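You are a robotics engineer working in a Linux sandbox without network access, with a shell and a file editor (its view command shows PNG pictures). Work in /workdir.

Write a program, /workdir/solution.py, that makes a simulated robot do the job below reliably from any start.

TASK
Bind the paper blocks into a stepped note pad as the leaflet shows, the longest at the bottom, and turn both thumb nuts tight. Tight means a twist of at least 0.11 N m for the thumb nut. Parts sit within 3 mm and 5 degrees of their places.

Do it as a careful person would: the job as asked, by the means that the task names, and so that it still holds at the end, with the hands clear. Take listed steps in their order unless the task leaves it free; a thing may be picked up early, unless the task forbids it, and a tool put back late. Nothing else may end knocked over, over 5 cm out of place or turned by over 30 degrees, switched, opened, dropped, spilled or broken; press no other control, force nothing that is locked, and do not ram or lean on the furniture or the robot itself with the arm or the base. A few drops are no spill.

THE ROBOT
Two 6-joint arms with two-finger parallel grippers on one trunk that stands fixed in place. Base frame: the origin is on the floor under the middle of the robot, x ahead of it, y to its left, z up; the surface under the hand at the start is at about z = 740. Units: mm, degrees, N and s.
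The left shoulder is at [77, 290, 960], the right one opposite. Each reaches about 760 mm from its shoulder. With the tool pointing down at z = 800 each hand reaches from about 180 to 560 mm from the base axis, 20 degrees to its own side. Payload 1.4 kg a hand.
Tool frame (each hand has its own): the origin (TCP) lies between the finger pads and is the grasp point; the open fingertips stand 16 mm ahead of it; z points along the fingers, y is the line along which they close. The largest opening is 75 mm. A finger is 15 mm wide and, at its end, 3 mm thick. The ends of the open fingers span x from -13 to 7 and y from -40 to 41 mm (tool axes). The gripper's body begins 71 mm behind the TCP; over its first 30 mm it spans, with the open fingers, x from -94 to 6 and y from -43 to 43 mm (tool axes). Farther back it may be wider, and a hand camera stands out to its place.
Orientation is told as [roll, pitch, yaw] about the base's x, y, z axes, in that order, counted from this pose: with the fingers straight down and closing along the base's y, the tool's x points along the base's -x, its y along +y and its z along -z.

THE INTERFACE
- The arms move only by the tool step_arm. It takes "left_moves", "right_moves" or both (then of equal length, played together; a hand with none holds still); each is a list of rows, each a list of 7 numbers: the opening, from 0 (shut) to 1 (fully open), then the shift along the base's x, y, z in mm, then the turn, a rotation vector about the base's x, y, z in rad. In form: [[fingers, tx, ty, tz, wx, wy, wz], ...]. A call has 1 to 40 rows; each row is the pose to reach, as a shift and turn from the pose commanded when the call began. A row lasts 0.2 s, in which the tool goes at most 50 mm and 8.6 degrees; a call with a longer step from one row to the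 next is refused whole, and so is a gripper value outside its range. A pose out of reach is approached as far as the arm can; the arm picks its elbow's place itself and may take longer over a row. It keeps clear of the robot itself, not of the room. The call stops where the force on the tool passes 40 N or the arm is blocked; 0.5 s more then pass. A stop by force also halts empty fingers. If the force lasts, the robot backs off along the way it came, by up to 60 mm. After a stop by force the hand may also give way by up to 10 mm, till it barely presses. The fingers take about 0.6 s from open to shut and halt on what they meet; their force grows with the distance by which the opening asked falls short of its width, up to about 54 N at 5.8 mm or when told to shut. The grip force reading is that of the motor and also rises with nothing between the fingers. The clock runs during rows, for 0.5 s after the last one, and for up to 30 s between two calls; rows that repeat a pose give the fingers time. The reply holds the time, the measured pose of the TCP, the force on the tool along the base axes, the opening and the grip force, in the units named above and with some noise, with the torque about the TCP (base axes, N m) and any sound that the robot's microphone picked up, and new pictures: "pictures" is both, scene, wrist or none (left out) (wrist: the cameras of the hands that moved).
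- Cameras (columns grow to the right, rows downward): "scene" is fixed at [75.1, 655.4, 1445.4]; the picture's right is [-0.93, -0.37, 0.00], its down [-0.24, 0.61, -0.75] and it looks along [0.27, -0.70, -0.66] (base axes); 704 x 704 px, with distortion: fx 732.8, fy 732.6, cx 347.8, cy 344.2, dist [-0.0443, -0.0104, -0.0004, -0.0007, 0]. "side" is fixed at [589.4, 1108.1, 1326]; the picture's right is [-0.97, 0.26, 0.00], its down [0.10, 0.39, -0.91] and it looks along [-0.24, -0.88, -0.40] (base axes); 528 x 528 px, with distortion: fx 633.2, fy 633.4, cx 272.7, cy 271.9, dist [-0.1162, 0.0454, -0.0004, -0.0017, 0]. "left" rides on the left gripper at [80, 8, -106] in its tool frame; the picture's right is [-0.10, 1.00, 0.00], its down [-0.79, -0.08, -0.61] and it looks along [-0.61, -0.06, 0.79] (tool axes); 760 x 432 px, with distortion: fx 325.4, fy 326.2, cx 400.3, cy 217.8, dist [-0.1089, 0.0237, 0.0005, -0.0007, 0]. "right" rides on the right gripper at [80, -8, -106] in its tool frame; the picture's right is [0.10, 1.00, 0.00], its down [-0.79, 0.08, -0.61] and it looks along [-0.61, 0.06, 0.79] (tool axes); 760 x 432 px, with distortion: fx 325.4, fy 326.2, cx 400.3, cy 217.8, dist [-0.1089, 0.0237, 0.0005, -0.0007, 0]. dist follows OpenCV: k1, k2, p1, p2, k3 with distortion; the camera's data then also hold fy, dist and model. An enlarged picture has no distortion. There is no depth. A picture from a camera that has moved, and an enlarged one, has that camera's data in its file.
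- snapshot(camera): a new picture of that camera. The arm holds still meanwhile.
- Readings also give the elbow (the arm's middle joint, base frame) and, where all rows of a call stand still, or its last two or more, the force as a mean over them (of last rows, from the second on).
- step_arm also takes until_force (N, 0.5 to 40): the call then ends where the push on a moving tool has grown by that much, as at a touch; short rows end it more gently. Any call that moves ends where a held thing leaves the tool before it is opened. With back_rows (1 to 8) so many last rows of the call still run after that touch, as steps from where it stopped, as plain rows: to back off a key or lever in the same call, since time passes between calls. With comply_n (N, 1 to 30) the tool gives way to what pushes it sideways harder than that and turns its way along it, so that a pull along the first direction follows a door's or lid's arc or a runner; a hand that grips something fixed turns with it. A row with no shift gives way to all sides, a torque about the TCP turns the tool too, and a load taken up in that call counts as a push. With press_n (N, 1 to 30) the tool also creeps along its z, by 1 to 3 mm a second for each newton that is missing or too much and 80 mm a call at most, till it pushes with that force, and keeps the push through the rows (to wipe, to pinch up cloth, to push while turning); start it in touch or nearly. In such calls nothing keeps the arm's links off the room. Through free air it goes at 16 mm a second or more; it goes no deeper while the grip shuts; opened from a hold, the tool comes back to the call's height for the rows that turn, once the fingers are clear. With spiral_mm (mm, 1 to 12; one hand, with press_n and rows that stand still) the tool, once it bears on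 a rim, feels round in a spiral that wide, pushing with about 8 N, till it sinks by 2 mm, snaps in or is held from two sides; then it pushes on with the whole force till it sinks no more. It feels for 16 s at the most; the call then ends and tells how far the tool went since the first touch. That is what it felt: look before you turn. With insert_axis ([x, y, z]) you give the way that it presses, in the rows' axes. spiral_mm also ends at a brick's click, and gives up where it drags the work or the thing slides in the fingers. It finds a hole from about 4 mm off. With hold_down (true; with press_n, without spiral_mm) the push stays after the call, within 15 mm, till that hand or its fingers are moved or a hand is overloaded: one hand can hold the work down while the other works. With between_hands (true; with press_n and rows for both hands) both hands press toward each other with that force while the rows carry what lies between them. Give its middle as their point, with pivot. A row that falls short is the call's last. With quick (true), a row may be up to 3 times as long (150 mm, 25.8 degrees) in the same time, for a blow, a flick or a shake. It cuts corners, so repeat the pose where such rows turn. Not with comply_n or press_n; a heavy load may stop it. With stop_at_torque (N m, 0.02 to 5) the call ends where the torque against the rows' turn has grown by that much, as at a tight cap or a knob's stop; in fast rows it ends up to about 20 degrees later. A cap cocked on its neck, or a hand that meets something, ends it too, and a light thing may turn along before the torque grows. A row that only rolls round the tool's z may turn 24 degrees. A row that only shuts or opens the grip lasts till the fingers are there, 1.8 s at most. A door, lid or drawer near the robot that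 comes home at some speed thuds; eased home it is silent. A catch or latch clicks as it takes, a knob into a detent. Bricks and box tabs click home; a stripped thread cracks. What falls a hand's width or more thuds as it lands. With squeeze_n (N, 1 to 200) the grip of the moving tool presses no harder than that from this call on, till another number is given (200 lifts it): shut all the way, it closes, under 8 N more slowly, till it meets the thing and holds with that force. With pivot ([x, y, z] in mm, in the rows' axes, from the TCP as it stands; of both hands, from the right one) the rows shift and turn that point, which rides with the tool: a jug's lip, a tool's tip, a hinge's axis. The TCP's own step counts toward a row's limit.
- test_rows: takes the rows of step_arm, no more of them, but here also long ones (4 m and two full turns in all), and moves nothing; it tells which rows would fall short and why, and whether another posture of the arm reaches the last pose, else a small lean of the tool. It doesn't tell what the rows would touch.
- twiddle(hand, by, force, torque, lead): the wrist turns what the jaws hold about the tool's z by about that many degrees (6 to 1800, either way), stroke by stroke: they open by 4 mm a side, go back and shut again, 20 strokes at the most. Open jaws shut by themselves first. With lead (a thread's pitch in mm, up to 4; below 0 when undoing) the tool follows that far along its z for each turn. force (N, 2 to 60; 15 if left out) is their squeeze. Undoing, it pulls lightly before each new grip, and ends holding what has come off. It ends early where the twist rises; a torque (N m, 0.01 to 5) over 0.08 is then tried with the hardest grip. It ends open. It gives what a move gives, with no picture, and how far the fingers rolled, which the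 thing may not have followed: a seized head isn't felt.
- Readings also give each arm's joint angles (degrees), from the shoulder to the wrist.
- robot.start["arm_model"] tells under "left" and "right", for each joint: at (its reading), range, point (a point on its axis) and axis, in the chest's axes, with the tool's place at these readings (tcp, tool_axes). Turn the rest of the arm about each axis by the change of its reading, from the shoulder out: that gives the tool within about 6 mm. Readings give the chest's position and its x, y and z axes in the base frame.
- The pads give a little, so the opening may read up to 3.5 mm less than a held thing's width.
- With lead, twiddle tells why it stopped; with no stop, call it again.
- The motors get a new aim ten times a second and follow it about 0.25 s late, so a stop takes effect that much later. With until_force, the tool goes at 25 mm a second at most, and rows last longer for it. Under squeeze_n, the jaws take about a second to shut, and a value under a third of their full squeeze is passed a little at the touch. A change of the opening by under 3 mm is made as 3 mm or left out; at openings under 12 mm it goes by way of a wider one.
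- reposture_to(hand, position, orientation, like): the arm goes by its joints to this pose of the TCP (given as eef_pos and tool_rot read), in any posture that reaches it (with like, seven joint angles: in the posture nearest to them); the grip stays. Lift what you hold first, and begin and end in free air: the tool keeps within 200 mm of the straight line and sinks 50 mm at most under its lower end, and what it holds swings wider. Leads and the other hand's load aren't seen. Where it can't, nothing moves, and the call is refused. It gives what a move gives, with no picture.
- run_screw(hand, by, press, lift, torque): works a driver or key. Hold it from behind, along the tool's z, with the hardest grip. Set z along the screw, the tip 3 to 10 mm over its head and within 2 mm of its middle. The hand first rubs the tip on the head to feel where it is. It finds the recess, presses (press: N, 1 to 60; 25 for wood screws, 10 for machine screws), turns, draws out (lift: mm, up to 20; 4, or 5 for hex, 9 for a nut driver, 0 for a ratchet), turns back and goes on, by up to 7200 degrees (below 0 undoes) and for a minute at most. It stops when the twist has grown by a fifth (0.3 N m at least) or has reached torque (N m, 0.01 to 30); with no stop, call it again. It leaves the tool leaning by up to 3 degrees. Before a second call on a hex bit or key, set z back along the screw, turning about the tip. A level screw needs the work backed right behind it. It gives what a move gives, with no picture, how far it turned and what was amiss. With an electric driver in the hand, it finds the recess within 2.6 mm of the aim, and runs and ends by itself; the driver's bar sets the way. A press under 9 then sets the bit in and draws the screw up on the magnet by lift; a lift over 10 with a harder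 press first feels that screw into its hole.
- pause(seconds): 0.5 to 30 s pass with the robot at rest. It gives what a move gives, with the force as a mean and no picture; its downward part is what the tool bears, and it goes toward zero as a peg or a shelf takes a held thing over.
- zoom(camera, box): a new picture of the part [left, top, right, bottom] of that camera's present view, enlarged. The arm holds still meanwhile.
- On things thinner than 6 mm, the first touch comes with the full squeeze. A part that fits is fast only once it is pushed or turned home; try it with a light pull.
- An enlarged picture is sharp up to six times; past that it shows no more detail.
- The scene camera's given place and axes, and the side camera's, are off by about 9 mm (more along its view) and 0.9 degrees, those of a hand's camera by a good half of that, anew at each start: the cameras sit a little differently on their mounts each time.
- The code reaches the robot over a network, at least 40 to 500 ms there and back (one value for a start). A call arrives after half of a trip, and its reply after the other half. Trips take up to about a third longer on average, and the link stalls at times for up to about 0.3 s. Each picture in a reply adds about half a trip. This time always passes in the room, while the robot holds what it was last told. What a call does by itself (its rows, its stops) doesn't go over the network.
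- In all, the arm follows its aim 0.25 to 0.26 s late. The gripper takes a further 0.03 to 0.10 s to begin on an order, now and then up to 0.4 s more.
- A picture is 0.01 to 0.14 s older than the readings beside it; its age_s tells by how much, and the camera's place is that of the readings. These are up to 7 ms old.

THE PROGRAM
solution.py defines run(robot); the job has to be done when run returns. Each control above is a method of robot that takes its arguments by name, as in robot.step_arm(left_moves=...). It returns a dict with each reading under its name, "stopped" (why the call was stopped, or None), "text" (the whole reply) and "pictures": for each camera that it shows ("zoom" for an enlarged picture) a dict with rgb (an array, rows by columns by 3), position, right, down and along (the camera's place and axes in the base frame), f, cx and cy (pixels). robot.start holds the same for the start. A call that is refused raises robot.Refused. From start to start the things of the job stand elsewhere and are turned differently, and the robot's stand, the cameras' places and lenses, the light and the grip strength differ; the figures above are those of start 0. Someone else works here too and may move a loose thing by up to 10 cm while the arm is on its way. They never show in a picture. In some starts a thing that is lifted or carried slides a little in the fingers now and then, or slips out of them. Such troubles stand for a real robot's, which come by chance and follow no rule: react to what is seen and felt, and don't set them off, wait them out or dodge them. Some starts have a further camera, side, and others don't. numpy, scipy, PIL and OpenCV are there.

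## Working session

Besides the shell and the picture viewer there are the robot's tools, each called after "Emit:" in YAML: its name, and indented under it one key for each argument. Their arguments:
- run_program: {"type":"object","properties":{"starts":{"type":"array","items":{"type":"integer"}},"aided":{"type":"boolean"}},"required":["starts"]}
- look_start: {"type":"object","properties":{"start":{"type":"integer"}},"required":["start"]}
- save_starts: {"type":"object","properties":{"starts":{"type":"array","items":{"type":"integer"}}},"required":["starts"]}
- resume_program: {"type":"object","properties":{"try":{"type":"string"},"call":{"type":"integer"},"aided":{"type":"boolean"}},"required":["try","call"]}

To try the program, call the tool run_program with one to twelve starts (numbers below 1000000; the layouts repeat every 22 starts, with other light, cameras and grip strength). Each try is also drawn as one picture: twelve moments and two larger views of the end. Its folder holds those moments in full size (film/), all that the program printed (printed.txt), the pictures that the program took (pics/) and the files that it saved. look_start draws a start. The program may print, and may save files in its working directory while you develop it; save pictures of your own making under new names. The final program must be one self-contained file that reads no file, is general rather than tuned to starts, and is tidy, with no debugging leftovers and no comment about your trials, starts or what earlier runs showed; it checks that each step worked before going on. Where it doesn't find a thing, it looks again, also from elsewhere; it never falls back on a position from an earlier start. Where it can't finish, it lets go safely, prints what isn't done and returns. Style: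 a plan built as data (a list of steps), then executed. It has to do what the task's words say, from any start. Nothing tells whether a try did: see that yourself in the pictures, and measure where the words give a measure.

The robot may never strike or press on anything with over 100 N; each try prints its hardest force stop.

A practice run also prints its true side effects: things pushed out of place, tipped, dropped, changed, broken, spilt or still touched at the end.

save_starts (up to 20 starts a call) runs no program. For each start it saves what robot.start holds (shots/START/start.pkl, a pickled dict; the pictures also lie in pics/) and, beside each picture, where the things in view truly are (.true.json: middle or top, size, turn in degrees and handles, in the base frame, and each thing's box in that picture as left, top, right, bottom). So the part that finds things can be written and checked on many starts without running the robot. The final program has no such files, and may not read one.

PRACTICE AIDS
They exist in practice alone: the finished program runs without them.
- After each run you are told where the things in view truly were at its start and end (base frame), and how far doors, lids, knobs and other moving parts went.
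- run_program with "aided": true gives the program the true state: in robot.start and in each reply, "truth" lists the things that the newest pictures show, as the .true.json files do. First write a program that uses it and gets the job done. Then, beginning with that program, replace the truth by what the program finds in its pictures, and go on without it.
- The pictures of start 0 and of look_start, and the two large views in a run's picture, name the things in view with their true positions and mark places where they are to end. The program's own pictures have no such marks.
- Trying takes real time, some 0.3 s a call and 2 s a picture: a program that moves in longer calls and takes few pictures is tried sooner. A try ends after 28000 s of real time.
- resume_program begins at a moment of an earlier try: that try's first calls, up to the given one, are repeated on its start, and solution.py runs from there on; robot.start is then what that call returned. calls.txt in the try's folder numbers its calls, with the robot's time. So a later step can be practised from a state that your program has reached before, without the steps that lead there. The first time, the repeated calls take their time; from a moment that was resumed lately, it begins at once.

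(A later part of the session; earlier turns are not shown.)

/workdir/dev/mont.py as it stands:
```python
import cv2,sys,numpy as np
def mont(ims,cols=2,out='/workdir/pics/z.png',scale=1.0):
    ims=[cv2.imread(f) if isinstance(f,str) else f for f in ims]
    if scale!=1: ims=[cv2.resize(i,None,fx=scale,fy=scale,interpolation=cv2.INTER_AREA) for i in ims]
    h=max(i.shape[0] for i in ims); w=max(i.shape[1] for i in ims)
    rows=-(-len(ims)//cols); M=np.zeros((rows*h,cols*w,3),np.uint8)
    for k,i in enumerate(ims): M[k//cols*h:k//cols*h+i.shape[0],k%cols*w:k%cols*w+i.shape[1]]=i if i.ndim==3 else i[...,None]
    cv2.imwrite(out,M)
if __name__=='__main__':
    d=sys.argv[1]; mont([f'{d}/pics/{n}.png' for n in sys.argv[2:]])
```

Emit:
run_program:
  starts: [190,191,192,193,194,195,196,197,198,199,200,201]

```text
start 190: the program ran to its end; ended at 1386 s after 714 calls; force stops 0; side effects: none; picture: runs/054_start190/film.png
truly, at the start (base frame, mm): purple paper block middle [517.0, 9.0, 755.0], turned -89.0 degrees; blue paper block middle [526.0, -275.0, 755.0], turned -91.0 degrees; teal paper block middle [530.0, -195.0, 755.0], turned -89.0 degrees; green paper block middle [534.0, 96.0, 755.0], turned -91.0 degrees; yellow paper block middle [538.0, -359.0, 755.0], turned -89.0 degrees; orange paper block middle [370.0, 18.0, 755.0], turned -92.0 degrees; red paper block middle [389.0, -276.0, 755.0], turned -89.0 degrees; pink paper block middle [550.0, 178.0, 755.0], turned -91.0 degrees; front cover middle [397.0, 96.0, 755.0], turned -89.0 degrees; binding bar middle [441.0, -354.0, 752.0], turned -60.0 degrees; thumb nut middle [352.0, -75.0, 747.0], turned -22.0 degrees; thumb nut middle [390.0, -95.0, 747.0], turned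 37.0 degrees; green tape roll middle [455.0, 300.0, 747.0], turned -90.0 degrees; back board middle [493.0, -90.0, 763.0], turned -90.0 degrees; blue tape roll middle [390.0, 375.0, 747.0], turned -90.0 degrees; red tape roll middle [552.0, 300.0, 747.0], turned -90.0 degrees
truly, at the end (base frame, mm): purple paper block middle [496.0, -91.0, 749.0], turned -89.0 degrees; blue paper block middle [500.0, -91.0, 752.0], turned -89.0 degrees; teal paper block middle [504.0, -90.0, 755.0], turned -89.0 degrees; green paper block middle [507.0, -90.0, 758.0], turned -89.0 degrees; yellow paper block middle [511.0, -90.0, 761.0], turned -89.0 degrees; orange paper block middle [515.0, -90.0, 764.0], turned -89.0 degrees; red paper block middle [519.0, -90.0, 767.0], turned -89.0 degrees; pink paper block middle [523.0, -89.0, 770.0], turned -90.0 degrees; front cover middle [527.0, -89.0, 773.0], turned -90.0 degrees; binding bar middle [551.0, -89.0, 776.0], turned -90.0 degrees; thumb nut middle [551.0, -69.0, 786.0], turned -64.0 degrees; thumb nut middle [552.0, -109.0, 786.0], turned -6.0 degrees
done

start 191: the program ran to its end; ended at 1284 s after 681 calls; force stops 0; side effects: none; picture: runs/054_start191/film.png
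truly, at the start (base frame, mm): purple paper block middle [472.0, 63.0, 755.0], turned -89.0 degrees; blue paper block middle [476.0, -225.0, 755.0], turned -91.0 degrees; teal paper block middle [480.0, -145.0, 755.0], turned -89.0 degrees; green paper block middle [473.0, 148.0, 755.0], turned -94.0 degrees; yellow paper block middle [488.0, -309.0, 755.0], turned -89.0 degrees; orange paper block middle [335.0, 65.0, 755.0], turned -91.0 degrees; red paper block middle [339.0, -226.0, 755.0], turned -89.0 degrees; pink paper block middle [500.0, 232.0, 755.0], turned -94.0 degrees; front cover middle [346.0, 164.0, 755.0], turned -89.0 degrees; binding bar middle [261.0, -34.0, 742.0], turned -109.0 degrees; thumb nut middle [317.0, -27.0, 747.0], turned -73.0 degrees; thumb nut middle [281.0, -101.0, 747.0], turned 20.0 degrees; green tape roll middle [405.0, 350.0, 747.0], turned -90.0 degrees; red tape roll middle [502.0, 350.0, 747.0], turned -90.0 degrees; back board middle [443.0, -40.0, 763.0], turned -90.0 degrees; wooden core middle [429.0, 422.0, 761.0], turned -90.0 degrees
truly, at the end (base frame, mm): purple paper block middle [446.0, -40.0, 749.0], turned -89.0 degrees; blue paper block middle [450.0, -41.0, 752.0], turned -89.0 degrees; teal paper block middle [454.0, -40.0, 755.0], turned -90.0 degrees; green paper block middle [457.0, -40.0, 758.0], turned -90.0 degrees; yellow paper block middle [462.0, -40.0, 761.0], turned -90.0 degrees; orange paper block middle [466.0, -40.0, 764.0], turned -90.0 degrees; red paper block middle [469.0, -40.0, 767.0], turned -90.0 degrees; pink paper block middle [474.0, -39.0, 770.0], turned -90.0 degrees; front cover middle [478.0, -39.0, 773.0], turned -90.0 degrees; binding bar middle [501.0, -39.0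, 776.0], turned 90.0 degrees; thumb nut middle [501.0, -19.0, 786.0], turned -143.0 degrees; thumb nut middle [502.0, -59.0, 786.0], turned 33.0 degrees
done

start 192: the program ran to its end; ended at 1515 s after 721 calls; force stops 0; side effects: none; picture: runs/054_start192/film.png
truly, at the start (base frame, mm): purple paper block middle [522.0, 113.0, 755.0], turned -89.0 degrees; blue paper block middle [526.0, -175.0, 755.0], turned -91.0 degrees; teal paper block middle [530.0, -95.0, 755.0], turned -89.0 degrees; green paper block middle [522.0, 189.0, 755.0], turned -92.0 degrees; yellow paper block middle [538.0, -259.0, 755.0], turned -89.0 degrees; orange paper block middle [385.0, 115.0, 755.0], turned -91.0 degrees; red paper block middle [390.0, -192.0, 755.0], turned -89.0 degrees; pink paper block middle [551.0, 286.0, 755.0], turned -91.0 degrees; front cover middle [397.0, 196.0, 755.0], turned -89.0 degrees; binding bar middle [512.0, -276.0, 759.0], turned 111.0 degrees; thumb nut middle [357.0, -26.0, 747.0], turned -134.0 degrees; thumb nut middle [330.0, 52.0, 747.0], turned 44.0 degrees; back board middle [493.0, 10.0, 763.0], turned -90.0 degrees; green tape roll middle [455.0, 400.0, 747.0], turned -90.0 degrees; leaflet middle [691.0, 10.0, 873.0], turned -90.0 degrees; blue tape roll middle [390.0, 475.0, 747.0], turned -90.0 degrees
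truly, at the end (base frame, mm): purple paper block middle [496.0, 10.0, 749.0], turned -89.0 degrees; blue paper block middle [500.0, 10.0, 752.0], turned -89.0 degrees; teal paper block middle [503.0, 10.0, 755.0], turned -89.0 degrees; green paper block middle [507.0, 10.0, 758.0], turned -90.0 degrees; yellow paper block middle [512.0, 10.0, 761.0], turned -89.0 degrees; orange paper block middle [515.0, 10.0, 764.0], turned -89.0 degrees; red paper block middle [519.0, 11.0, 767.0], turned -90.0 degrees; pink paper block middle [524.0, 11.0, 770.0], turned -90.0 degrees; front cover middle [528.0, 11.0, 773.0], turned -90.0 degrees; binding bar middle [552.0, 12.0, 776.0], turned 90.0 degrees; thumb nut middle [552.0, 31.0, 786.0], turned 135.0 degrees; thumb nut middle [552.0, -9.0, 786.0], turned 6.0 degrees
done

start 193: the program ran to its end; ended at 1650 s after 731 calls; force stops 0; side effects: none; picture: runs/054_start193/film.png
truly, at the start (base frame, mm): purple paper block middle [522.0, 13.0, 755.0], turned -89.0 degrees; blue paper block middle [522.0, -283.0, 755.0], turned -87.0 degrees; teal paper block middle [530.0, -195.0, 755.0], turned -89.0 degrees; green paper block middle [534.0, 96.0, 755.0], turned -91.0 degrees; yellow paper block middle [538.0, -359.0, 755.0], turned -89.0 degrees; orange paper block middle [385.0, 15.0, 755.0], turned -91.0 degrees; red paper block middle [389.0, -276.0, 755.0], turned -89.0 degrees; pink paper block middle [550.0, 178.0, 755.0], turned -91.0 degrees; front cover middle [397.0, 96.0, 755.0], turned -89.0 degrees; binding bar middle [369.0, -105.0, 742.0], turned 129.0 degrees; thumb nut middle [350.0, -116.0, 747.0], turned 41.0 degrees; thumb nut middle [311.0, -14.0, 747.0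], turned 44.0 degrees; back board middle [493.0, -90.0, 763.0], turned -90.0 degrees; green tape roll middle [455.0, 300.0, 747.0], turned -90.0 degrees; blue tape roll middle [390.0, 375.0, 747.0], turned -90.0 degrees; wooden core middle [479.0, 372.0, 761.0], turned -90.0 degrees
truly, at the end (base frame, mm): purple paper block middle [495.0, -90.0, 749.0], turned -89.0 degrees; blue paper block middle [500.0, -91.0, 752.0], turned -89.0 degrees; teal paper block middle [503.0, -90.0, 755.0], turned -89.0 degrees; green paper block middle [508.0, -90.0, 758.0], turned -89.0 degrees; yellow paper block middle [512.0, -90.0, 761.0], turned -89.0 degrees; orange paper block middle [516.0, -90.0, 764.0], turned -89.0 degrees; red paper block middle [520.0, -90.0, 767.0], turned -89.0 degrees; pink paper block middle [523.0, -90.0, 770.0], turned -89.0 degrees; front cover middle [528.0, -89.0, 773.0], turned -90.0 degrees; binding bar middle [551.0, -89.0, 776.0], turned 90.0 degrees; thumb nut middle [551.0, -69.0, 786.0], turned -4.0 degrees; thumb nut middle [552.0, -109.0, 786.0], turned -2.0 degrees
done

start 194: the program ran to its end; ended at 1562 s after 687 calls; force stops 0; side effects: none; picture: runs/054_start194/film.png
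truly, at the start (base frame, mm): purple paper block middle [470.0, 114.0, 755.0], turned -90.0 degrees; blue paper block middle [476.0, -175.0, 755.0], turned -91.0 degrees; teal paper block middle [480.0, -95.0, 755.0], turned -89.0 degrees; green paper block middle [484.0, 196.0, 755.0], turned -91.0 degrees; yellow paper block middle [488.0, -259.0, 755.0], turned -89.0 degrees; orange paper block middle [335.0, 115.0, 755.0], turned -91.0 degrees; red paper block middle [339.0, -156.0, 755.0], turned -87.0 degrees; pink paper block middle [500.0, 278.0, 755.0], turned -91.0 degrees; front cover middle [346.0, 203.0, 755.0], turned -89.0 degrees; binding bar middle [291.0, 183.0, 745.0], turned 103.0 degrees; thumb nut middle [280.0, 9.0, 747.0], turned 52.0 degrees; thumb nut middle [267.0, -53.0, 747.0], turned 164.0 degrees; back board middle [443.0, 10.0, 763.0], turned -90.0 degrees; green tape roll middle [405.0, 400.0, 747.0], turned -90.0 degrees; leaflet middle [641.0, 10.0, 873.0], turned -90.0 degrees; blue tape roll middle [340.0, 475.0, 747.0], turned -90.0 degrees
truly, at the end (base frame, mm): purple paper block middle [446.0, 10.0, 749.0], turned -89.0 degrees; blue paper block middle [449.0, 10.0, 752.0], turned -89.0 degrees; teal paper block middle [454.0, 10.0, 755.0], turned -89.0 degrees; green paper block middle [457.0, 10.0, 758.0], turned -89.0 degrees; yellow paper block middle [462.0, 10.0, 761.0], turned -89.0 degrees; orange paper block middle [466.0, 10.0, 764.0], turned -89.0 degrees; red paper block middle [470.0, 10.0, 767.0], turned -89.0 degrees; pink paper block middle [474.0, 11.0, 770.0], turned -89.0 degrees; front cover middle [478.0, 10.0, 773.0], turned -90.0 degrees; binding bar middle [503.0, 11.0, 776.0], turned 90.0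 degrees; thumb nut middle [501.0, 31.0, 786.0], turned -4.0 degrees; thumb nut middle [502.0, -9.0, 786.0], turned 70.0 degrees
done

start 195: the program ran to its end; ended at 1576 s after 746 calls; force stops 0; side effects: none; picture: runs/054_start195/film.png
truly, at the start (base frame, mm): purple paper block middle [572.0, 163.0, 755.0], turned -89.0 degrees; blue paper block middle [576.0, -125.0, 755.0], turned -91.0 degrees; teal paper block middle [580.0, -45.0, 755.0], turned -89.0 degrees; green paper block middle [584.0, 246.0, 755.0], turned -91.0 degrees; yellow paper block middle [589.0, -209.0, 755.0], turned -91.0 degrees; orange paper block middle [435.0, 165.0, 755.0], turned -91.0 degrees; red paper block middle [439.0, -126.0, 755.0], turned -90.0 degrees; pink paper block middle [600.0, 328.0, 755.0], turned -91.0 degrees; front cover middle [447.0, 246.0, 755.0], turned -89.0 degrees; binding bar middle [506.0, -163.0, 746.0], turned -55.0 degrees; thumb nut middle [385.0, 15.0, 747.0], turned -73.0 degrees; thumb nut middle [392.0, 92.0, 747.0], turned -14.0 degrees; blue tape roll middle [440.0, 525.0, 747.0], turned -90.0 degrees; yellow tape roll middle [445.0, 615.0, 747.0], turned -90.0 degrees; wooden core middle [529.0, 522.0, 761.0], turned -90.0 degrees; green tape roll middle [505.0, 450.0, 747.0], turned -90.0 degrees
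truly, at the end (base frame, mm): purple paper block middle [546.0, 60.0, 749.0], turned -90.0 degrees; blue paper block middle [549.0, 60.0, 752.0], turned -89.0 degrees; teal paper block middle [553.0, 60.0, 755.0], turned -89.0 degrees; green paper block middle [558.0, 60.0, 758.0], turned -89.0 degrees; yellow paper block middle [562.0, 60.0, 761.0], turned -89.0 degrees; orange paper block middle [566.0, 60.0, 764.0], turned -89.0 degrees; red paper block middle [570.0, 60.0, 767.0], turned -89.0 degrees; pink paper block middle [574.0, 60.0, 770.0], turned -89.0 degrees; front cover middle [578.0, 61.0, 773.0], turned -90.0 degrees; binding bar middle [602.0, 61.0, 776.0], turned -90.0 degrees; thumb nut middle [602.0, 41.0, 786.0], turned -168.0 degrees; thumb nut middle [602.0, 81.0, 786.0], turned -107.0 degrees
done

start 196: the program ran to its end; ended at 1303 s after 695 calls; force stops 0; side effects: none; picture: runs/054_start196/film.png
truly, at the start (base frame, mm): purple paper block middle [522.0, 113.0, 755.0], turned -89.0 degrees; blue paper block middle [522.0, -176.0, 755.0], turned -91.0 degrees; teal paper block middle [530.0, -95.0, 755.0], turned -89.0 degrees; green paper block middle [522.0, 192.0, 755.0], turned -95.0 degrees; yellow paper block middle [538.0, -259.0, 755.0], turned -89.0 degrees; orange paper block middle [385.0, 115.0, 755.0], turned -91.0 degrees; red paper block middle [389.0, -176.0, 755.0], turned -89.0 degrees; pink paper block middle [550.0, 278.0, 755.0], turned -91.0 degrees; front cover middle [397.0, 196.0, 755.0], turned -89.0 degrees; binding bar middle [330.0, -224.0, 742.0], turned 90.0 degrees; thumb nut middle [349.0, 22.0, 747.0], turned 53.0 degrees; thumb nut middle [328.0, -36.0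, 747.0], turned 61.0 degrees; back board middle [493.0, 10.0, 763.0], turned -90.0 degrees; green tape roll middle [455.0, 400.0, 747.0], turned -90.0 degrees; leaflet middle [691.0, 10.0, 873.0], turned -90.0 degrees; red tape roll middle [552.0, 400.0, 747.0], turned -90.0 degrees
truly, at the end (base frame, mm): purple paper block middle [495.0, 9.0, 749.0], turned -89.0 degrees; blue paper block middle [500.0, 9.0, 752.0], turned -89.0 degrees; teal paper block middle [504.0, 9.0, 755.0], turned -89.0 degrees; green paper block middle [508.0, 10.0, 758.0], turned -89.0 degrees; yellow paper block middle [511.0, 9.0, 761.0], turned -89.0 degrees; orange paper block middle [515.0, 10.0, 764.0], turned -89.0 degrees; red paper block middle [520.0, 10.0, 767.0], turned -89.0 degrees; pink paper block middle [524.0, 10.0, 770.0], turned -89.0 degrees; front cover middle [528.0, 10.0, 773.0], turned -89.0 degrees; binding bar middle [552.0, 11.0, 776.0], turned 90.0 degrees; thumb nut middle [551.0, 31.0, 786.0], turned -50.0 degrees; thumb nut middle [552.0, -9.0, 786.0], turned 30.0 degrees
done

start 197: the program ran to its end; ended at 1504 s after 709 calls; force stops 0; side effects: none; picture: runs/054_start197/film.png
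truly, at the start (base frame, mm): purple paper block middle [522.0, 113.0, 755.0], turned -89.0 degrees; blue paper block middle [526.0, -175.0, 755.0], turned -91.0 degrees; teal paper block middle [530.0, -95.0, 755.0], turned -89.0 degrees; green paper block middle [534.0, 196.0, 755.0], turned -91.0 degrees; yellow paper block middle [538.0, -259.0, 755.0], turned -89.0 degrees; orange paper block middle [385.0, 115.0, 755.0], turned -91.0 degrees; red paper block middle [389.0, -176.0, 755.0], turned -89.0 degrees; pink paper block middle [549.0, 276.0, 755.0], turned -90.0 degrees; front cover middle [397.0, 196.0, 755.0], turned -89.0 degrees; binding bar middle [349.0, -53.0, 751.0], turned -59.0 degrees; thumb nut middle [389.0, 34.0, 747.0], turned 54.0 degrees; thumb nut middle [345.0, 39.0, 747.0], turned -155.0 degrees; back board middle [493.0, 10.0, 763.0], turned -90.0 degrees; green tape roll middle [455.0, 400.0, 747.0], turned -90.0 degrees; blue tape roll middle [390.0, 475.0, 747.0], turned -90.0 degrees; red tape roll middle [552.0, 400.0, 747.0], turned -90.0 degrees
truly, at the end (base frame, mm): purple paper block middle [495.0, 11.0, 749.0], turned -90.0 degrees; blue paper block middle [499.0, 10.0, 752.0], turned -90.0 degrees; teal paper block middle [503.0, 10.0, 755.0], turned -89.0 degrees; green paper block middle [507.0, 10.0, 758.0], turned -90.0 degrees; yellow paper block middle [511.0, 10.0, 761.0], turned -90.0 degrees; orange paper block middle [515.0, 11.0, 764.0], turned -90.0 degrees; red paper block middle [520.0, 11.0, 767.0], turned -90.0 degrees; pink paper block middle [523.0, 10.0, 770.0], turned -89.0 degrees; front cover middle [527.0, 10.0, 773.0], turned -89.0 degrees; binding bar middle [551.0, 11.0, 776.0],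 turned -90.0 degrees; thumb nut middle [552.0, -9.0, 786.0], turned -49.0 degrees; thumb nut middle [551.0, 31.0, 786.0], turned 100.0 degrees
done

start 198: the program ran to its end; ended at 1365 s after 679 calls; force stops 0; side effects: none; picture: runs/054_start198/film.png
truly, at the start (base frame, mm): purple paper block middle [472.0, 113.0, 755.0], turned -89.0 degrees; blue paper block middle [476.0, -175.0, 755.0], turned -91.0 degrees; teal paper block middle [480.0, -95.0, 755.0], turned -89.0 degrees; green paper block middle [471.0, 194.0, 755.0], turned -90.0 degrees; yellow paper block middle [491.0, -255.0, 755.0], turned -88.0 degrees; orange paper block middle [335.0, 115.0, 755.0], turned -91.0 degrees; red paper block middle [339.0, -176.0, 755.0], turned -89.0 degrees; pink paper block middle [500.0, 278.0, 755.0], turned -91.0 degrees; front cover middle [347.0, 196.0, 755.0], turned -89.0 degrees; binding bar middle [281.0, 36.0, 742.0], turned -114.0 degrees; thumb nut middle [345.0, 34.0, 747.0], turned -123.0 degrees; thumb nut middle [289.0, -27.0, 747.0], turned -112.0 degrees; back board middle [443.0, 10.0, 763.0], turned -90.0 degrees; green tape roll middle [405.0, 400.0, 747.0], turned -90.0 degrees; red tape roll middle [502.0, 400.0, 747.0], turned -90.0 degrees; blue tape roll middle [340.0, 475.0, 747.0], turned -90.0 degrees
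truly, at the end (base frame, mm): purple paper block middle [445.0, 10.0, 749.0], turned -89.0 degrees; blue paper block middle [450.0, 10.0, 752.0], turned -89.0 degrees; teal paper block middle [454.0, 10.0, 755.0], turned -89.0 degrees; green paper block middle [458.0, 10.0, 758.0], turned -90.0 degrees; yellow paper block middle [462.0, 10.0, 761.0], turned -90.0 degrees; orange paper block middle [466.0, 10.0, 764.0], turned -90.0 degrees; red paper block middle [470.0, 10.0, 767.0], turned -90.0 degrees; pink paper block middle [474.0, 11.0, 770.0], turned -90.0 degrees; front cover middle [478.0, 11.0, 773.0], turned -90.0 degrees; binding bar middle [502.0, 11.0, 776.0], turned 90.0 degrees; thumb nut middle [502.0, -9.0, 786.0], turned -157.0 degrees; thumb nut middle [501.0, 31.0, 786.0], turned 178.0 degrees
done

start 199: the program ran to its end; ended at 1384 s after 691 calls; force stops 0; side effects: none; picture: runs/054_start199/film.png
truly, at the start (base frame, mm): purple paper block middle [522.0, 113.0, 755.0], turned -89.0 degrees; blue paper block middle [526.0, -175.0, 755.0], turned -91.0 degrees; teal paper block middle [530.0, -95.0, 755.0], turned -89.0 degrees; green paper block middle [534.0, 196.0, 755.0], turned -91.0 degrees; yellow paper block middle [538.0, -259.0, 755.0], turned -89.0 degrees; orange paper block middle [385.0, 115.0, 755.0], turned -91.0 degrees; red paper block middle [389.0, -176.0, 755.0], turned -89.0 degrees; pink paper block middle [551.0, 287.0, 755.0], turned -91.0 degrees; front cover middle [397.0, 196.0, 755.0], turned -89.0 degrees; binding bar middle [361.0, -16.0, 742.0], turned -143.0 degrees; thumb nut middle [315.0, 48.0, 747.0], turned -88.0 degrees; thumb nut middle [301.0, -56.0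, 747.0], turned -61.0 degrees; green tape roll middle [455.0, 400.0, 747.0], turned -90.0 degrees; back board middle [493.0, 10.0, 763.0], turned -90.0 degrees; blue tape roll middle [390.0, 475.0, 747.0], turned -90.0 degrees; red tape roll middle [552.0, 400.0, 747.0], turned -90.0 degrees
truly, at the end (base frame, mm): purple paper block middle [496.0, 10.0, 749.0], turned -90.0 degrees; blue paper block middle [500.0, 10.0, 752.0], turned -89.0 degrees; teal paper block middle [504.0, 10.0, 755.0], turned -89.0 degrees; green paper block middle [508.0, 10.0, 758.0], turned -90.0 degrees; yellow paper block middle [512.0, 10.0, 761.0], turned -90.0 degrees; orange paper block middle [516.0, 10.0, 764.0], turned -90.0 degrees; red paper block middle [520.0, 10.0, 767.0], turned -90.0 degrees; pink paper block middle [524.0, 11.0, 770.0], turned -90.0 degrees; front cover middle [528.0, 11.0, 773.0], turned -90.0 degrees; binding bar middle [552.0, 11.0, 776.0], turned 90.0 degrees; thumb nut middle [552.0, 31.0, 786.0], turned 174.0 degrees; thumb nut middle [552.0, -9.0, 786.0], turned -146.0 degrees
done

start 200: the program ran to its end; ended at 1343 s after 712 calls; force stops 0; side effects: none; picture: runs/054_start200/film.png
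truly, at the start (base frame, mm): purple paper block middle [522.0, 63.0, 755.0], turned -89.0 degrees; blue paper block middle [526.0, -225.0, 755.0], turned -91.0 degrees; teal paper block middle [530.0, -145.0, 755.0], turned -89.0 degrees; green paper block middle [534.0, 146.0, 755.0], turned -91.0 degrees; yellow paper block middle [538.0, -309.0, 755.0], turned -89.0 degrees; orange paper block middle [385.0, 65.0, 755.0], turned -91.0 degrees; red paper block middle [389.0, -226.0, 755.0], turned -89.0 degrees; pink paper block middle [552.0, 235.0, 755.0], turned -92.0 degrees; front cover middle [397.0, 146.0, 755.0], turned -89.0 degrees; binding bar middle [340.0, -136.0, 750.0], turned -25.0 degrees; thumb nut middle [381.0, -38.0, 747.0], turned -160.0 degrees; thumb nut middle [337.0, -37.0, 747.0], turned 76.0 degrees; blue tape roll middle [390.0, 425.0, 747.0], turned -90.0 degrees; yellow tape roll middle [395.0, 515.0, 747.0], turned -90.0 degrees; wooden core middle [479.0, 422.0, 761.0], turned -90.0 degrees; wooden core middle [479.0, 498.0, 761.0], turned -90.0 degrees
truly, at the end (base frame, mm): purple paper block middle [495.0, -40.0, 749.0], turned -89.0 degrees; blue paper block middle [499.0, -39.0, 752.0], turned -89.0 degrees; teal paper block middle [503.0, -39.0, 755.0], turned -89.0 degrees; green paper block middle [507.0, -39.0, 758.0], turned -89.0 degrees; yellow paper block middle [511.0, -39.0, 761.0], turned -90.0 degrees; orange paper block middle [515.0, -39.0, 764.0], turned -90.0 degrees; red paper block middle [520.0, -39.0, 767.0], turned -90.0 degrees; pink paper block middle [524.0, -39.0, 770.0], turned -90.0 degrees; front cover middle [528.0, -39.0, 773.0], turned -90.0 degrees; binding bar middle [552.0, -38.0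, 776.0], turned -90.0 degrees; thumb nut middle [552.0, -59.0, 786.0], turned 154.0 degrees; thumb nut middle [552.0, -19.0, 786.0], turned 32.0 degrees
done

start 201: the program ran to its end; ended at 1507 s after 741 calls; force stops 0; side effects: none; picture: runs/054_start201/film.png
truly, at the start (base frame, mm): purple paper block middle [555.0, -253.0, 755.0], turned -134.0 degrees; blue paper block middle [354.0, -460.0, 755.0], turned -136.0 degrees; teal paper block middle [414.0, -406.0, 755.0], turned -134.0 degrees; green paper block middle [623.0, -203.0, 755.0], turned -136.0 degrees; yellow paper block middle [314.0, -537.0, 755.0], turned -134.0 degrees; orange paper block middle [460.0, -156.0, 755.0], turned -136.0 degrees; red paper block middle [257.0, -364.0, 755.0], turned -134.0 degrees; pink paper block middle [689.0, -156.0, 755.0], turned -135.0 degrees; front cover middle [525.0, -107.0, 755.0], turned -134.0 degrees; binding bar middle [357.0, -278.0, 742.0], turned 134.0 degrees; thumb nut middle [389.0, -191.0, 747.0], turned 49.0 degrees; thumb nut middle [294.0, -224.0, 747.0], turned -163.0 degrees; back board middle [462.0, -306.0, 763.0], turned -135.0 degrees; leaflet middle [602.0, -446.0, 873.0], turned -135.0 degrees
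truly, at the end (base frame, mm): purple paper block middle [463.0, -308.0, 749.0], turned -135.0 degrees; blue paper block middle [466.0, -310.0, 752.0], turned -135.0 degrees; teal paper block middle [469.0, -314.0, 755.0], turned -134.0 degrees; green paper block middle [472.0, -316.0, 758.0], turned -134.0 degrees; yellow paper block middle [475.0, -319.0, 761.0], turned -134.0 degrees; orange paper block middle [478.0, -322.0, 764.0], turned -135.0 degrees; red paper block middle [481.0, -324.0, 767.0], turned -135.0 degrees; pink paper block middle [484.0, -327.0, 770.0], turned -135.0 degrees; front cover middle [487.0, -330.0, 773.0], turned -135.0 degrees; binding bar middle [504.0, -347.0, 776.0], turned 45.0 degrees; thumb nut middle [518.0, -333.0, 786.0], turned 25.0 degrees; thumb nut middle [490.0, -361.0, 786.0], turned 172.0 degrees
could not put the teal paper block on the posts: the teal paper block slipped out of the right hand
could not put the pink paper block on the posts: the pink paper block slipped out of the right hand
done
```

```bash
cd /workdir; cat dev/t8.py; cat dev/inj.py; cat dev/res.py; cat dev/dv.py
```

```text
from dv import *
sol.LOG=lambda *a:None
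def edges(self,eye):
    circles=((0,2.3),(0,COLLAR_RADIUS),(COLLAR_HEIGHT,NUT_RADIUS-0.15),(NUT_HEIGHT-1,NUT_RADIUS-0.15),(NUT_HEIGHT,NUT_RADIUS-0.7))
    e=np.vstack([ring(Z*z,r,int(6*r)) for z,r in circles]+[flanks(np.zeros(3),COLLAR_RADIUS,0,COLLAR_HEIGHT,eye,0.7),flanks(np.zeros(3),NUT_RADIUS-0.1,COLLAR_HEIGHT,NUT_HEIGHT-1,eye,1)])
    p=e[:,None,:3]+np.arange(0.5,20,0.5)[:,None]*eye/norm(eye); z=p[...,2]; r=norm(p[...,:2],axis=2)
    return e[~((z>0.1)&(z<14.9)&(r<np.where(z<5.1,5.3,np.minimum(7.7,22.1-z)))).any(1)]
Nut.edges=edges
HULLS=[np.vstack([ring(Z*z,r,16)[:,:3] for z,r in c]) for c in (((0,5.5),(5,5.5)),((5,8),(14,8),(15,7.3)))]
def iou(view,pose,centre):
    c=view.project(centre); k=norm(view.project(centre+view.pose[:3,0])-c)/2
    like=view.sample(c+k*(grid(range(64),range(64))[:,::-1].reshape(64,64,2)-32),view.likeness(BRASS))[...,0]
    like=np.minimum(like*2,1)
    m=np.zeros((64,64),np.uint8)
    for h in HULLS: cv2.fillConvexPoly(m,cv2.convexHull((((view.project(apply(pose,h))-c)/k+32)*16).astype(np.int32)),1,shift=4)
    return (like*m).sum()/np.maximum(like,m).sum()
TURNS=[('up',np.eye(3)),('inv',rot(X*np.pi))]+[('ly%d'%a,rot(Z*rad(a))@rot(-Y*np.pi/2)) for a in range(0,360,30)]
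def go(run,n,r):
    v=unpack(r[4][0]); nut=Nut(); centre=apply(r[5],Z*9); eye=v.pose[:3,3]
    centre=centre+(eye-centre)/(eye-centre)[2]*(r.h-centre[2]) if hasattr(r,'h') else centre
    out=[]
    for name,t in TURNS:
        p=frame(t,centre)@frame(origin=-Z*9); lean=(1,1,0.1) if name in('up','inv') else (10,10,0.1)
        for w in ((4,3,2,1.5,1),(2,1.5,1)):
            p,s=fit_part(nut,[v],p,spread_of(2,lean),w)
        out.append((s+iou(v,p,centre),name,s,iou(v,p,centre),p))
    out.sort(key=lambda o:-o[0])
    print(run,n,' | '.join('%s %.2f %.2f'%o[1:4]+' lean %.0f hd %.0f'%(lean_of(o[4]),np.degrees(np.arctan2(-o[4][1,2],-o[4][0,2]))) for o in out[:3]))
if __name__=='__main__':
  for st,ns in ((165,(95,96,98,100,103,105,108,109,110,113,116,117,121,124)),(166,(88,89,92,94,96,97,98,99,104,107,110,111,116)),(162,(123,126,127,135,138,132))):
    R={r[1]:r for r in records(f'045_start{st}')}
    for n in ns: go(st,n,R[n])
"""dev only: drop what is carried, once per chosen step"""
from dv import *
import dv
INJ=dict(steps=set(),job=None,index=None,seed=0,again=0)
_hook=sol.STEP_HOOK
def hook(job,index,name):
    INJ.update(job=job,index=index+HOOK.get('first',0)); HOOK['n']=0; _hook(job,index,name)
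    if HOOK.get('until') is not None and INJ['index']>HOOK['until']: raise Stop()
sol.STEP_HOOK=hook
_lower=sol.Job.lower_onto_posts
def lower(self,hand,seat,depth):
    INJ['armed']=INJ['index'] in INJ['steps']; INJ['steps'].discard(INJ['index'])
    return _lower(self,hand,seat,depth)
sol.Job.lower_onto_posts=lower
_choose=sol.choose_grip
def choose(hands,part,pose,targets,things):
    t=time.time(); r=_choose(hands,part,pose,targets,things)
    if r is None and pose is part.pose:
        LOG('nogrip',part,None,None,len(targets),'%.0fs'%(time.time()-t)); dump(INJ['job'],'nogrip%02d.pkl'%INJ['index'])
    return r
sol.choose_grip=choose
class Dropper(Rec):
    def step_arm(s,**k):
        key=[x for x in k if x.endswith('_moves')][0]; rows=k[key]
        if INJ.get('armed') and len(rows)>=5 and rows[0][0]==0:
            INJ['armed']=False; rng=np.random.default_rng([startno(),INJ['index'],INJ['seed']])
            j=int(rng.uniform(0.15,1)*(len(rows)-3)); rows=[list(r) for r in rows]+[list(rows[-1]) for _ in range(5)]
            for r in rows[j:j+3]: r[0]=0.9 if INJ['index']<12 else 0.4
            k[key]=rows[:40]; LOG('DROP',None,None,None,j,len(rows)-5)
        return Rec.__getattr__(s,'step_arm')(**k)
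import sys; sys.path.insert(0,'/workdir/dev')
from inj import *
CASES={156:4,157:3,158:3,159:10,160:7,161:9,163:11,164:10}
def run(robot):
    st=startno(); k=CASES[st]; d=glob.glob('/workdir/runs/045_start%d'%st)[0]
    rb=Rec(robot); job=load(d+'/nogrip%02d.pkl'%k,rb)
    HOOK.update(first=k,stop=k+1,most=4)
    try: execute(job,make_plan(job)[k:])
    except Stop: pass
import sys,os,time,pickle,json,glob
sys.path.insert(0,'/workdir/dev')
from sol import *
from mont import mont
np.set_printoptions(precision=2,suppress=True,linewidth=170)
def show(e): return np.r_[e[:3],np.degrees(e[3:])]
def truth(st):
    th={}
    for f in glob.glob(f'/workdir/shots/{st%22}/pics/*.true.json'):
        for t in json.load(open(f))['things']: th[(t['name'],tuple(t['centre']))]=t
    return list(th.values())
def truejob(st):
    b=([t for t in truth(st) if t['name']=='back board']+[dict(centre=(543,10) if st%22==10 else (493,-90),yaw=-90)])[0]
    return flat((*b['centre'][:2],740),b['yaw']+90)
def draw(view,edges,pose=np.eye(4),sc=1,im=None,col=(0,255,0),mask=False):
    if im is None:
        im=(255*(view.rgb[...,::-1]/255.)**.75).astype(np.uint8)
        if mask: im[view.free==0,2]=90
        im=cv2.resize(im,None,fx=sc,fy=sc,interpolation=cv2.INTER_CUBIC)
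    p=view.project(apply(pose,edges[:,:3])); ok=view.shows(p)
    for q in p[ok]:
        x,y=np.round((q+.5)*sc-.5).astype(int); im[y:y+1+(sc>1),x:x+1+(sc>1)]=col
    return im
NAMES=[('purple paper block',134,3),('blue paper block',126,3),('teal paper block',118,3),('green paper block',110,3),('yellow paper block',102,3),('orange paper block',94,3),('red paper block',86,3),('pink paper block',78,3),('front cover',70,2),('binding bar',22,5)]
def trueparts(st):
    J=inv(truejob(st)); out=[]
    for n,l,t,*r in PLATES:
        p=Plate(n,l,t,*r); T=([x for x in truth(st) if x['name']==n]+[None])[0]
        if T is None: continue
        p.pose=J@flat((*T['centre'][:2],754 if l>30 else max(740.85,T['centre'][2]-2.5)),T['yaw']+90); out.append(p)
    return out
def calib(robot,st):
    job=truejob(st); L,R=Hand(robot,'left',job),Hand(robot,'right',job)
    for h,s in ((R,-1),(L,1)):
        h.go(tool((-100,s*120,170),0,10)); sh=h.snapshot()
        f=h.find_fingers(sh); v,share=h.locate([sh],rough=True)
        h.go(tool((-60,s*60,110),-s*20,25)); v,share2=h.locate([h.snapshot()]); print(h.name,'fingers %.2f jig %.2f %.2f'%(f,share,share2))
        h.go(tool((-100,s*120,170),0,10),tool((-200,s*270,200)))
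    return L,R
def keep(name,*objs):
    rb=[o.robot for o in objs if hasattr(o,'robot')]
    for o in objs:
        if hasattr(o,'robot'): o.robot=None; o.reply=None
    pickle.dump(objs,open(name,'wb'))
    for o in objs:
        if hasattr(o,'robot'): o.robot=rb[0]
class Rec:
    """records replies (without pixels) for offline replay"""
    def __init__(s,robot):
        s.n=0; s.robot=robot; s.start=robot.start; s.Refused=robot.Refused; s.f=open('rec.pkl','wb'); pickle.dump(robot.start,s.f)
    def __getattr__(s,name):
        def call(**k):
            s.n+=1
            try: r=getattr(s.robot,name)(**k)
            except s.Refused as e:
                pickle.dump((name,k,str(e)),s.f); s.f.flush(); raise
            q=dict(r); q['pictures']={c:{**p,'rgb':int(p['rgb'][::7,::7].sum())} for c,p in r.get('pictures',{}).items()}
            pickle.dump((name,k,q),s.f); s.f.flush(); return r
        return call
class End(BaseException): pass
class Replay:
    class Refused(Exception): pass
    def __init__(s,d):
        s.d=d=sorted(glob.glob(f'/workdir/runs/{d}*'),key=len)[0]; f=open(d+'/rec.pkl','rb'); s.start=pickle.load(f); s.log=[]; s.i=0; s.n=0
        try:
            while 1: s.log.append(pickle.load(f))
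        except EOFError: pass
        s.files=[x for x in sorted(glob.glob(d+'/pics/*.png'),key=lambda x:int(os.path.basename(x).split('_')[0])) if not os.path.basename(x).startswith('000_')]
        s.map={}; k=0
        for i,(n,a,r) in enumerate(s.log):
            if isinstance(r,dict):
                for c in r['pictures']:
                    while k<len(s.files) and not s.files[k].endswith('_'+c+'.png'): k+=1
                    if k<len(s.files): s.map[i,c]=s.files[k]; k+=1
    def get(s,i):
        n,a,r=s.log[i]; r=dict(r); r['pictures']={c:{**p,'rgb':cv2.imread(s.map[i,c])[...,::-1].copy()} for c,p in r['pictures'].items()}
        for c,p in r['pictures'].items(): assert int(p['rgb'][::7,::7].sum())==s.log[i][2]['pictures'][c]['rgb']
        return r
    def __getattr__(s,name):
        def call(**k):
            if s.i>=len(s.log) or s.log[s.i][0]!=name: raise End(f'{s.i}: {name}')
            s.i+=1
            if isinstance(s.log[s.i-1][2],str): raise s.Refused(s.log[s.i-1][2])
            return s.get(s.i-1)
        return call
import sol
NPIC=[0]
def LOG(tag,part=None,views=None,pose=None,*a):
    f=lambda x:(np.array2string(show(x) if x.shape==(6,) else x,precision=1,suppress_small=True) if isinstance(x,np.ndarray) else '%.2f'%x if isinstance(x,(float,np.floating)) else str(x))
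    n=''
    if views is not None and SAVE[0]:
        NPIC[0]+=1; n='#%d'%NPIC[0]; os.makedirs('dbg',exist_ok=True)
        ims=[draw(v,part.edges(apply(inv(pose),v.pose[:3,3])),pose) if pose is not None else v.rgb[...,::-1] for v in views]
        mont(ims,cols=len(ims),out='dbg/%03d.jpg'%NPIC[0])
    line=' '.join([tag,n,part.name[:6] if part else '']+[f(x) for x in a])
    if QUIET[0]: open('log.txt','a').write(line+'\n')
    else: print(line)
SAVE=[True]; QUIET=[True]
sol.LOG=LOG
def startno(): return int(os.getcwd().split('start')[-1].split('_')[0])
def dump(job,name):
    rb=job.robot; job.robot=None; rs=[h.reply for h in job.hands]
    for h in job.hands: h.robot=None; h.reply=None
    pickle.dump(job,open(name,'wb')); job.robot=rb
    for h,r in zip(job.hands,rs): h.robot=rb; h.reply=r
def load(name,robot):
    job=pickle.load(open(name,'rb')); job.robot=robot
    for h in job.hands: h.robot=robot
    for p,row in zip(job.plates,PLATES): p.__init__(*row)
    return job
def shot_of(f):
    d=json.load(open(f[:-4]+'.json')); d['rgb']=cv2.imread(f)[...,::-1].copy(); return d
def saveview(v,name):
    pickle.dump(dict(rgb=v.rgb,pose=v.pose,f=v.focal[0],fy=v.focal[1],cx=v.centre[0],cy=v.centre[1],dist=v.dist,free=v.free),open(name,'wb'))
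def loadview(name):
    d=pickle.load(open(name,'rb')); v=View(d,d['pose']); v.free=d['free']; return v

class Stop(BaseException): pass
HOOK=dict(stop=None)
def STEP_HOOK(job,index,name):
    index+=HOOK.get('first',0)
    LOG('== %d %s  call %d t %.0f'%(index,name,getattr(job.robot,'n',0),time.time()-T0)); dump(job,'job%02d.pkl'%index)
    if HOOK['stop']==index: raise Stop()
sol.STEP_HOOK=STEP_HOOK; T0=time.time()
def print_(*a):
    e=sys.exc_info()[1]
    if e is not None and not isinstance(e,Trouble):
        import traceback; print(traceback.format_exc())
    print(*a); LOG('!!',None,None,None,*a); HOOK['n']=HOOK.get('n',0)+1
    if HOOK['n']>=HOOK.get('most',99): raise Stop()
sol.print=print_

def pack(v): return dict(png=cv2.imencode('.jpg',v.rgb,[1,97])[1],pose=v.pose.copy(),f=v.focal[0],fy=v.focal[1],cx=v.centre[0],cy=v.centre[1],dist=v.dist,free=np.packbits(v.free),cast=v.cast)
def unpack(d):
    v=View(dict(d,rgb=cv2.imdecode(d['png'],1)),d['pose'],d['cast']); v.free=np.unpackbits(d['free'])[:v.free.size].reshape(v.free.shape); return v
_LOG=LOG
def LOG(tag,part=None,views=None,pose=None,*a):
    if tag=='stroke':
        hand=a[-1]; a=a[:-1]
        if a[0]>20 and 'truth' in hand.robot.start:
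            tr=hand.robot.snapshot(camera=hand.name).get('truth'); tr=tr.get('things',[]) if isinstance(tr,dict) else tr
            a+=([(t['centre'][1:],t['yaw']) for t in tr or [] if t['name']=='thumb nut'],)
    _LOG(tag,part,views,pose,*a)
    if views is not None and KEEP[0]:
        with open(KEEP[0],'ab') as f: pickle.dump((NPIC[0],tag.strip(),part and part.name,[pack(v) for v in views],pose,a),f)
KEEP=['views.pkl']; sol.LOG=LOG
def records(run):
    out=[]
    for d in sorted(glob.glob(f'/workdir/runs/{run}*')):
        if not os.path.exists(d+'/views.pkl'): continue
        f=open(d+'/views.pkl','rb')
        try:
            while 1: out.append((os.path.basename(d),)+pickle.load(f))
        except EOFError: pass
    return out
def part_named(n): return Nut() if n=='thumb nut' else Plate(*[r for r in PLATES if r[0]==n][0])

def resume(robot,run,index,stop=None,most=99):
    d=glob.glob(f'/workdir/runs/{run}*')[0]; rb=Rec(robot); job=load(d+'/job%02d.pkl'%index,rb)
    HOOK.update(first=index,stop=stop,most=most)
    try: execute(job,make_plan(job)[index:])
    except Stop: pass
if 'runs' not in os.getcwd() or 1:
    try:
        if not os.getcwd().startswith('/workdir/dev'): open('sol_used.py','w').write(open('/workdir/dev/sol.py').read())
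    except OSError: pass
```

```bash
cd /workdir; ls runs/045_start165 runs/045_start166; cat runs/045_start165/printed.txt | tail -20; cat runs/045_start166/printed.txt | tail; grep -n "^==" runs/045_start165/log.txt | tail -8;  grep -n "^==" runs/045_start166/log.txt | tail -8; cat dev/slips.py; grep -l "slipped" runs/*/printed.txt | xargs grep -H "slipped"
```

```text
runs/045_start165:
calls.txt
dbg
film
film.png
job00.pkl
job01.pkl
job02.pkl
job03.pkl
job04.pkl
job05.pkl
job06.pkl
job07.pkl
job08.pkl
job09.pkl
job10.pkl
job11.pkl
job12.pkl
log.txt
pics
printed.txt
rec.pkl
sol_used.py
solution.py
views.pkl

runs/045_start166:
calls.txt
dbg
film
film.png
job00.pkl
job01.pkl
job02.pkl
job03.pkl
job04.pkl
job05.pkl
job06.pkl
job07.pkl
job08.pkl
job09.pkl
job10.pkl
job11.pkl
job12.pkl
log.txt
nogrip12.pkl
pics
printed.txt
rec.pkl
sol_used.py
solution.py
views.pkl
could not put the binding bar on the posts: the binding bar slipped out of the right hand
could not screw the left thumb nut down: the thumb nut slipped out of the right hand
could not screw the left thumb nut down: the thumb nut cannot be picked up
could not screw the left thumb nut down: the right hand cannot reach there
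could not screw the left thumb nut down: the thumb nut cannot be picked up
could not screw the left thumb nut down: the thumb nut slipped out of the left hand
could not screw the left thumb nut down: there is no way to take the thumb nut
could not screw the left thumb nut down: the thumb nut is not made out between the fingers
could not screw the left thumb nut down: the thumb nut is not made out between the fingers
133:== 5 put the green paper block on the posts  call 159 t 326  
149:== 6 put the yellow paper block on the posts  call 193 t 377  
190:== 7 put the orange paper block on the posts  call 265 t 492  
206:== 8 put the red paper block on the posts  call 299 t 543  
224:== 9 put the pink paper block on the posts  call 334 t 591  
240:== 10 put the front cover on the posts  call 369 t 646  
256:== 11 put the binding bar on the posts  call 401 t 700  
294:== 12 screw the left thumb nut down  call 463 t 793  
173:== 5 put the green paper block on the posts  call 201 t 348  
189:== 6 put the yellow paper block on the posts  call 235 t 395  
205:== 7 put the orange paper block on the posts  call 269 t 443  
221:== 8 put the red paper block on the posts  call 301 t 485  
237:== 9 put the pink paper block on the posts  call 332 t 538  
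253:== 10 put the front cover on the posts  call 366 t 589  
269:== 11 put the binding bar on the posts  call 397 t 630  
285:== 12 screw the left thumb nut down  call 430 t 676  
import glob,re,sys,numpy as np
n=0; sh=[]
for d in sorted(sum([glob.glob('/workdir/runs/%s*'%a) for a in sys.argv[1:]],[])):
    try: L=open(d+'/log.txt').read().split('\n')
    except OSError: continue
    for l in L:
        if l.startswith('inspect'):
            n+=1
            s=np.array(re.search(r'slip \[(.*?)\]',l).group(1).split(),float)
            seen=float(l.split('slip')[0].split()[-1]); sh.append(seen)
            if abs(s).max()>2.5 or seen<0.6: print(d.split('/')[-1],l[:170])
print(n,np.percentile(sh,[0,1,5,25,50,75,100]))
runs/040_start58/printed.txt:could not put the pink paper block on the posts: the pink paper block slipped out of the left hand
runs/040_start91/printed.txt:could not put the purple paper block on the posts: the purple paper block slipped out of the right hand
runs/043_start130/printed.txt:could not put the yellow paper block on the posts: the yellow paper block slipped out of the right hand
runs/044_start135/printed.txt:could not put the blue paper block on the posts: the blue paper block slipped out of the right hand
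runs/044_start147/printed.txt:could not put the red paper block on the posts: the red paper block slipped out of the right hand
runs/045_start156/printed.txt:could not put the purple paper block on the posts: the purple paper block slipped out of the left hand
runs/045_start156/printed.txt:could not put the blue paper block on the posts: the blue paper block slipped out of the right hand
runs/045_start156/printed.txt:could not put the teal paper block on the posts: the teal paper block slipped out of the right hand
runs/045_start157/printed.txt:could not put the purple paper block on the posts: the purple paper block slipped out of the right hand
runs/045_start157/printed.txt:could not put the blue paper block on the posts: the blue paper block slipped out of the right hand
runs/045_start158/printed.txt:could not put the purple paper block on the posts: the purple paper block slipped out of the left hand
runs/045_start158/printed.txt:could not put the blue paper block on the posts: the blue paper block slipped out of the right hand
runs/045_start159/printed.txt:could not put the teal paper block on the posts: the teal paper block slipped out of the right hand
runs/045_start159/printed.txt:could not put the green paper block on the posts: the green paper block slipped out of the left hand
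runs/045_start159/printed.txt:could not put the yellow paper block on the posts: the yellow paper block slipped out of the right hand
runs/045_start159/printed.txt:could not put the orange paper block on the posts: the orange paper block slipped out of the left hand
runs/045_start159/printed.txt:could not put the red paper block on the posts: the red paper block slipped out of the left hand
runs/045_start159/printed.txt:could not put the pink paper block on the posts: the pink paper block slipped out of the left hand
runs/045_start159/printed.txt:could not put the front cover on the posts: the front cover slipped out of the left hand
runs/045_start160/printed.txt:could not put the teal paper block on the posts: the teal paper block slipped out of the right hand
runs/045_start160/printed.txt:could not put the green paper block on the posts: the green paper block slipped out of the left hand
runs/045_start160/printed.txt:could not put the yellow paper block on the posts: the yellow paper block slipped out of the right hand
runs/045_start160/printed.txt:could not put the orange paper block on the posts: the orange paper block slipped out of the left hand
runs/045_start161/printed.txt:could not put the yellow paper block on the posts: the yellow paper block slipped out of the right hand
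runs/045_start161/printed.txt:could not put the orange paper block on the posts: the orange paper block slipped out of the left hand
runs/045_start161/printed.txt:could not put the red paper block on the posts: the red paper block slipped out of the left hand
runs/045_start161/printed.txt:could not put the pink paper block on the posts: the pink paper block slipped out of the left hand
runs/045_start162/printed.txt:could not put the yellow paper block on the posts: the yellow paper block slipped out of the right hand
runs/045_start162/printed.txt:could not put the orange paper block on the posts: the orange paper block slipped out of the left hand
runs/045_start162/printed.txt:could not put the red paper block on the posts: the red paper block slipped out of the left hand
runs/045_start162/printed.txt:could not put the pink paper block on the posts: the pink paper block slipped out of the left hand
runs/045_start162/printed.txt:could not put the front cover on the posts: the front cover slipped out of the left hand
runs/045_start162/printed.txt:could not put the binding bar on the posts: the binding bar slipped out of the right hand
runs/045_start162/printed.txt:could not screw the left thumb nut down: the thumb nut slipped out of the left hand
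runs/045_start163/printed.txt:could not put the red paper block on the posts: the red paper block slipped out of the left hand
runs/045_start163/printed.txt:could not put the red paper block on the posts: the red paper block slipped out of the left hand
runs/045_start163/printed.txt:could not put the pink paper block on the posts: the pink paper block slipped out of the left hand
runs/045_start163/printed.txt:could not put the front cover on the posts: the front cover slipped out of the left hand
runs/045_start163/printed.txt:could not put the binding bar on the posts: the binding bar slipped out of the left hand
runs/045_start164/printed.txt:could not put the front cover on the posts: the front cover slipped out of the left hand
runs/045_start165/printed.txt:could not put the binding bar on the posts: the binding bar slipped out of the right hand
runs/045_start165/printed.txt:could not screw the left thumb nut down: the thumb nut slipped out of the right hand
runs/045_start166/printed.txt:could not screw the left thumb nut down: the thumb nut slipped out of the left hand
runs/054_start201/printed.txt:could not put the teal paper block on the posts: the teal paper block slipped out of the right hand
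runs/054_start201/printed.txt:could not put the pink paper block on the posts: the pink paper block slipped out of the right hand
```

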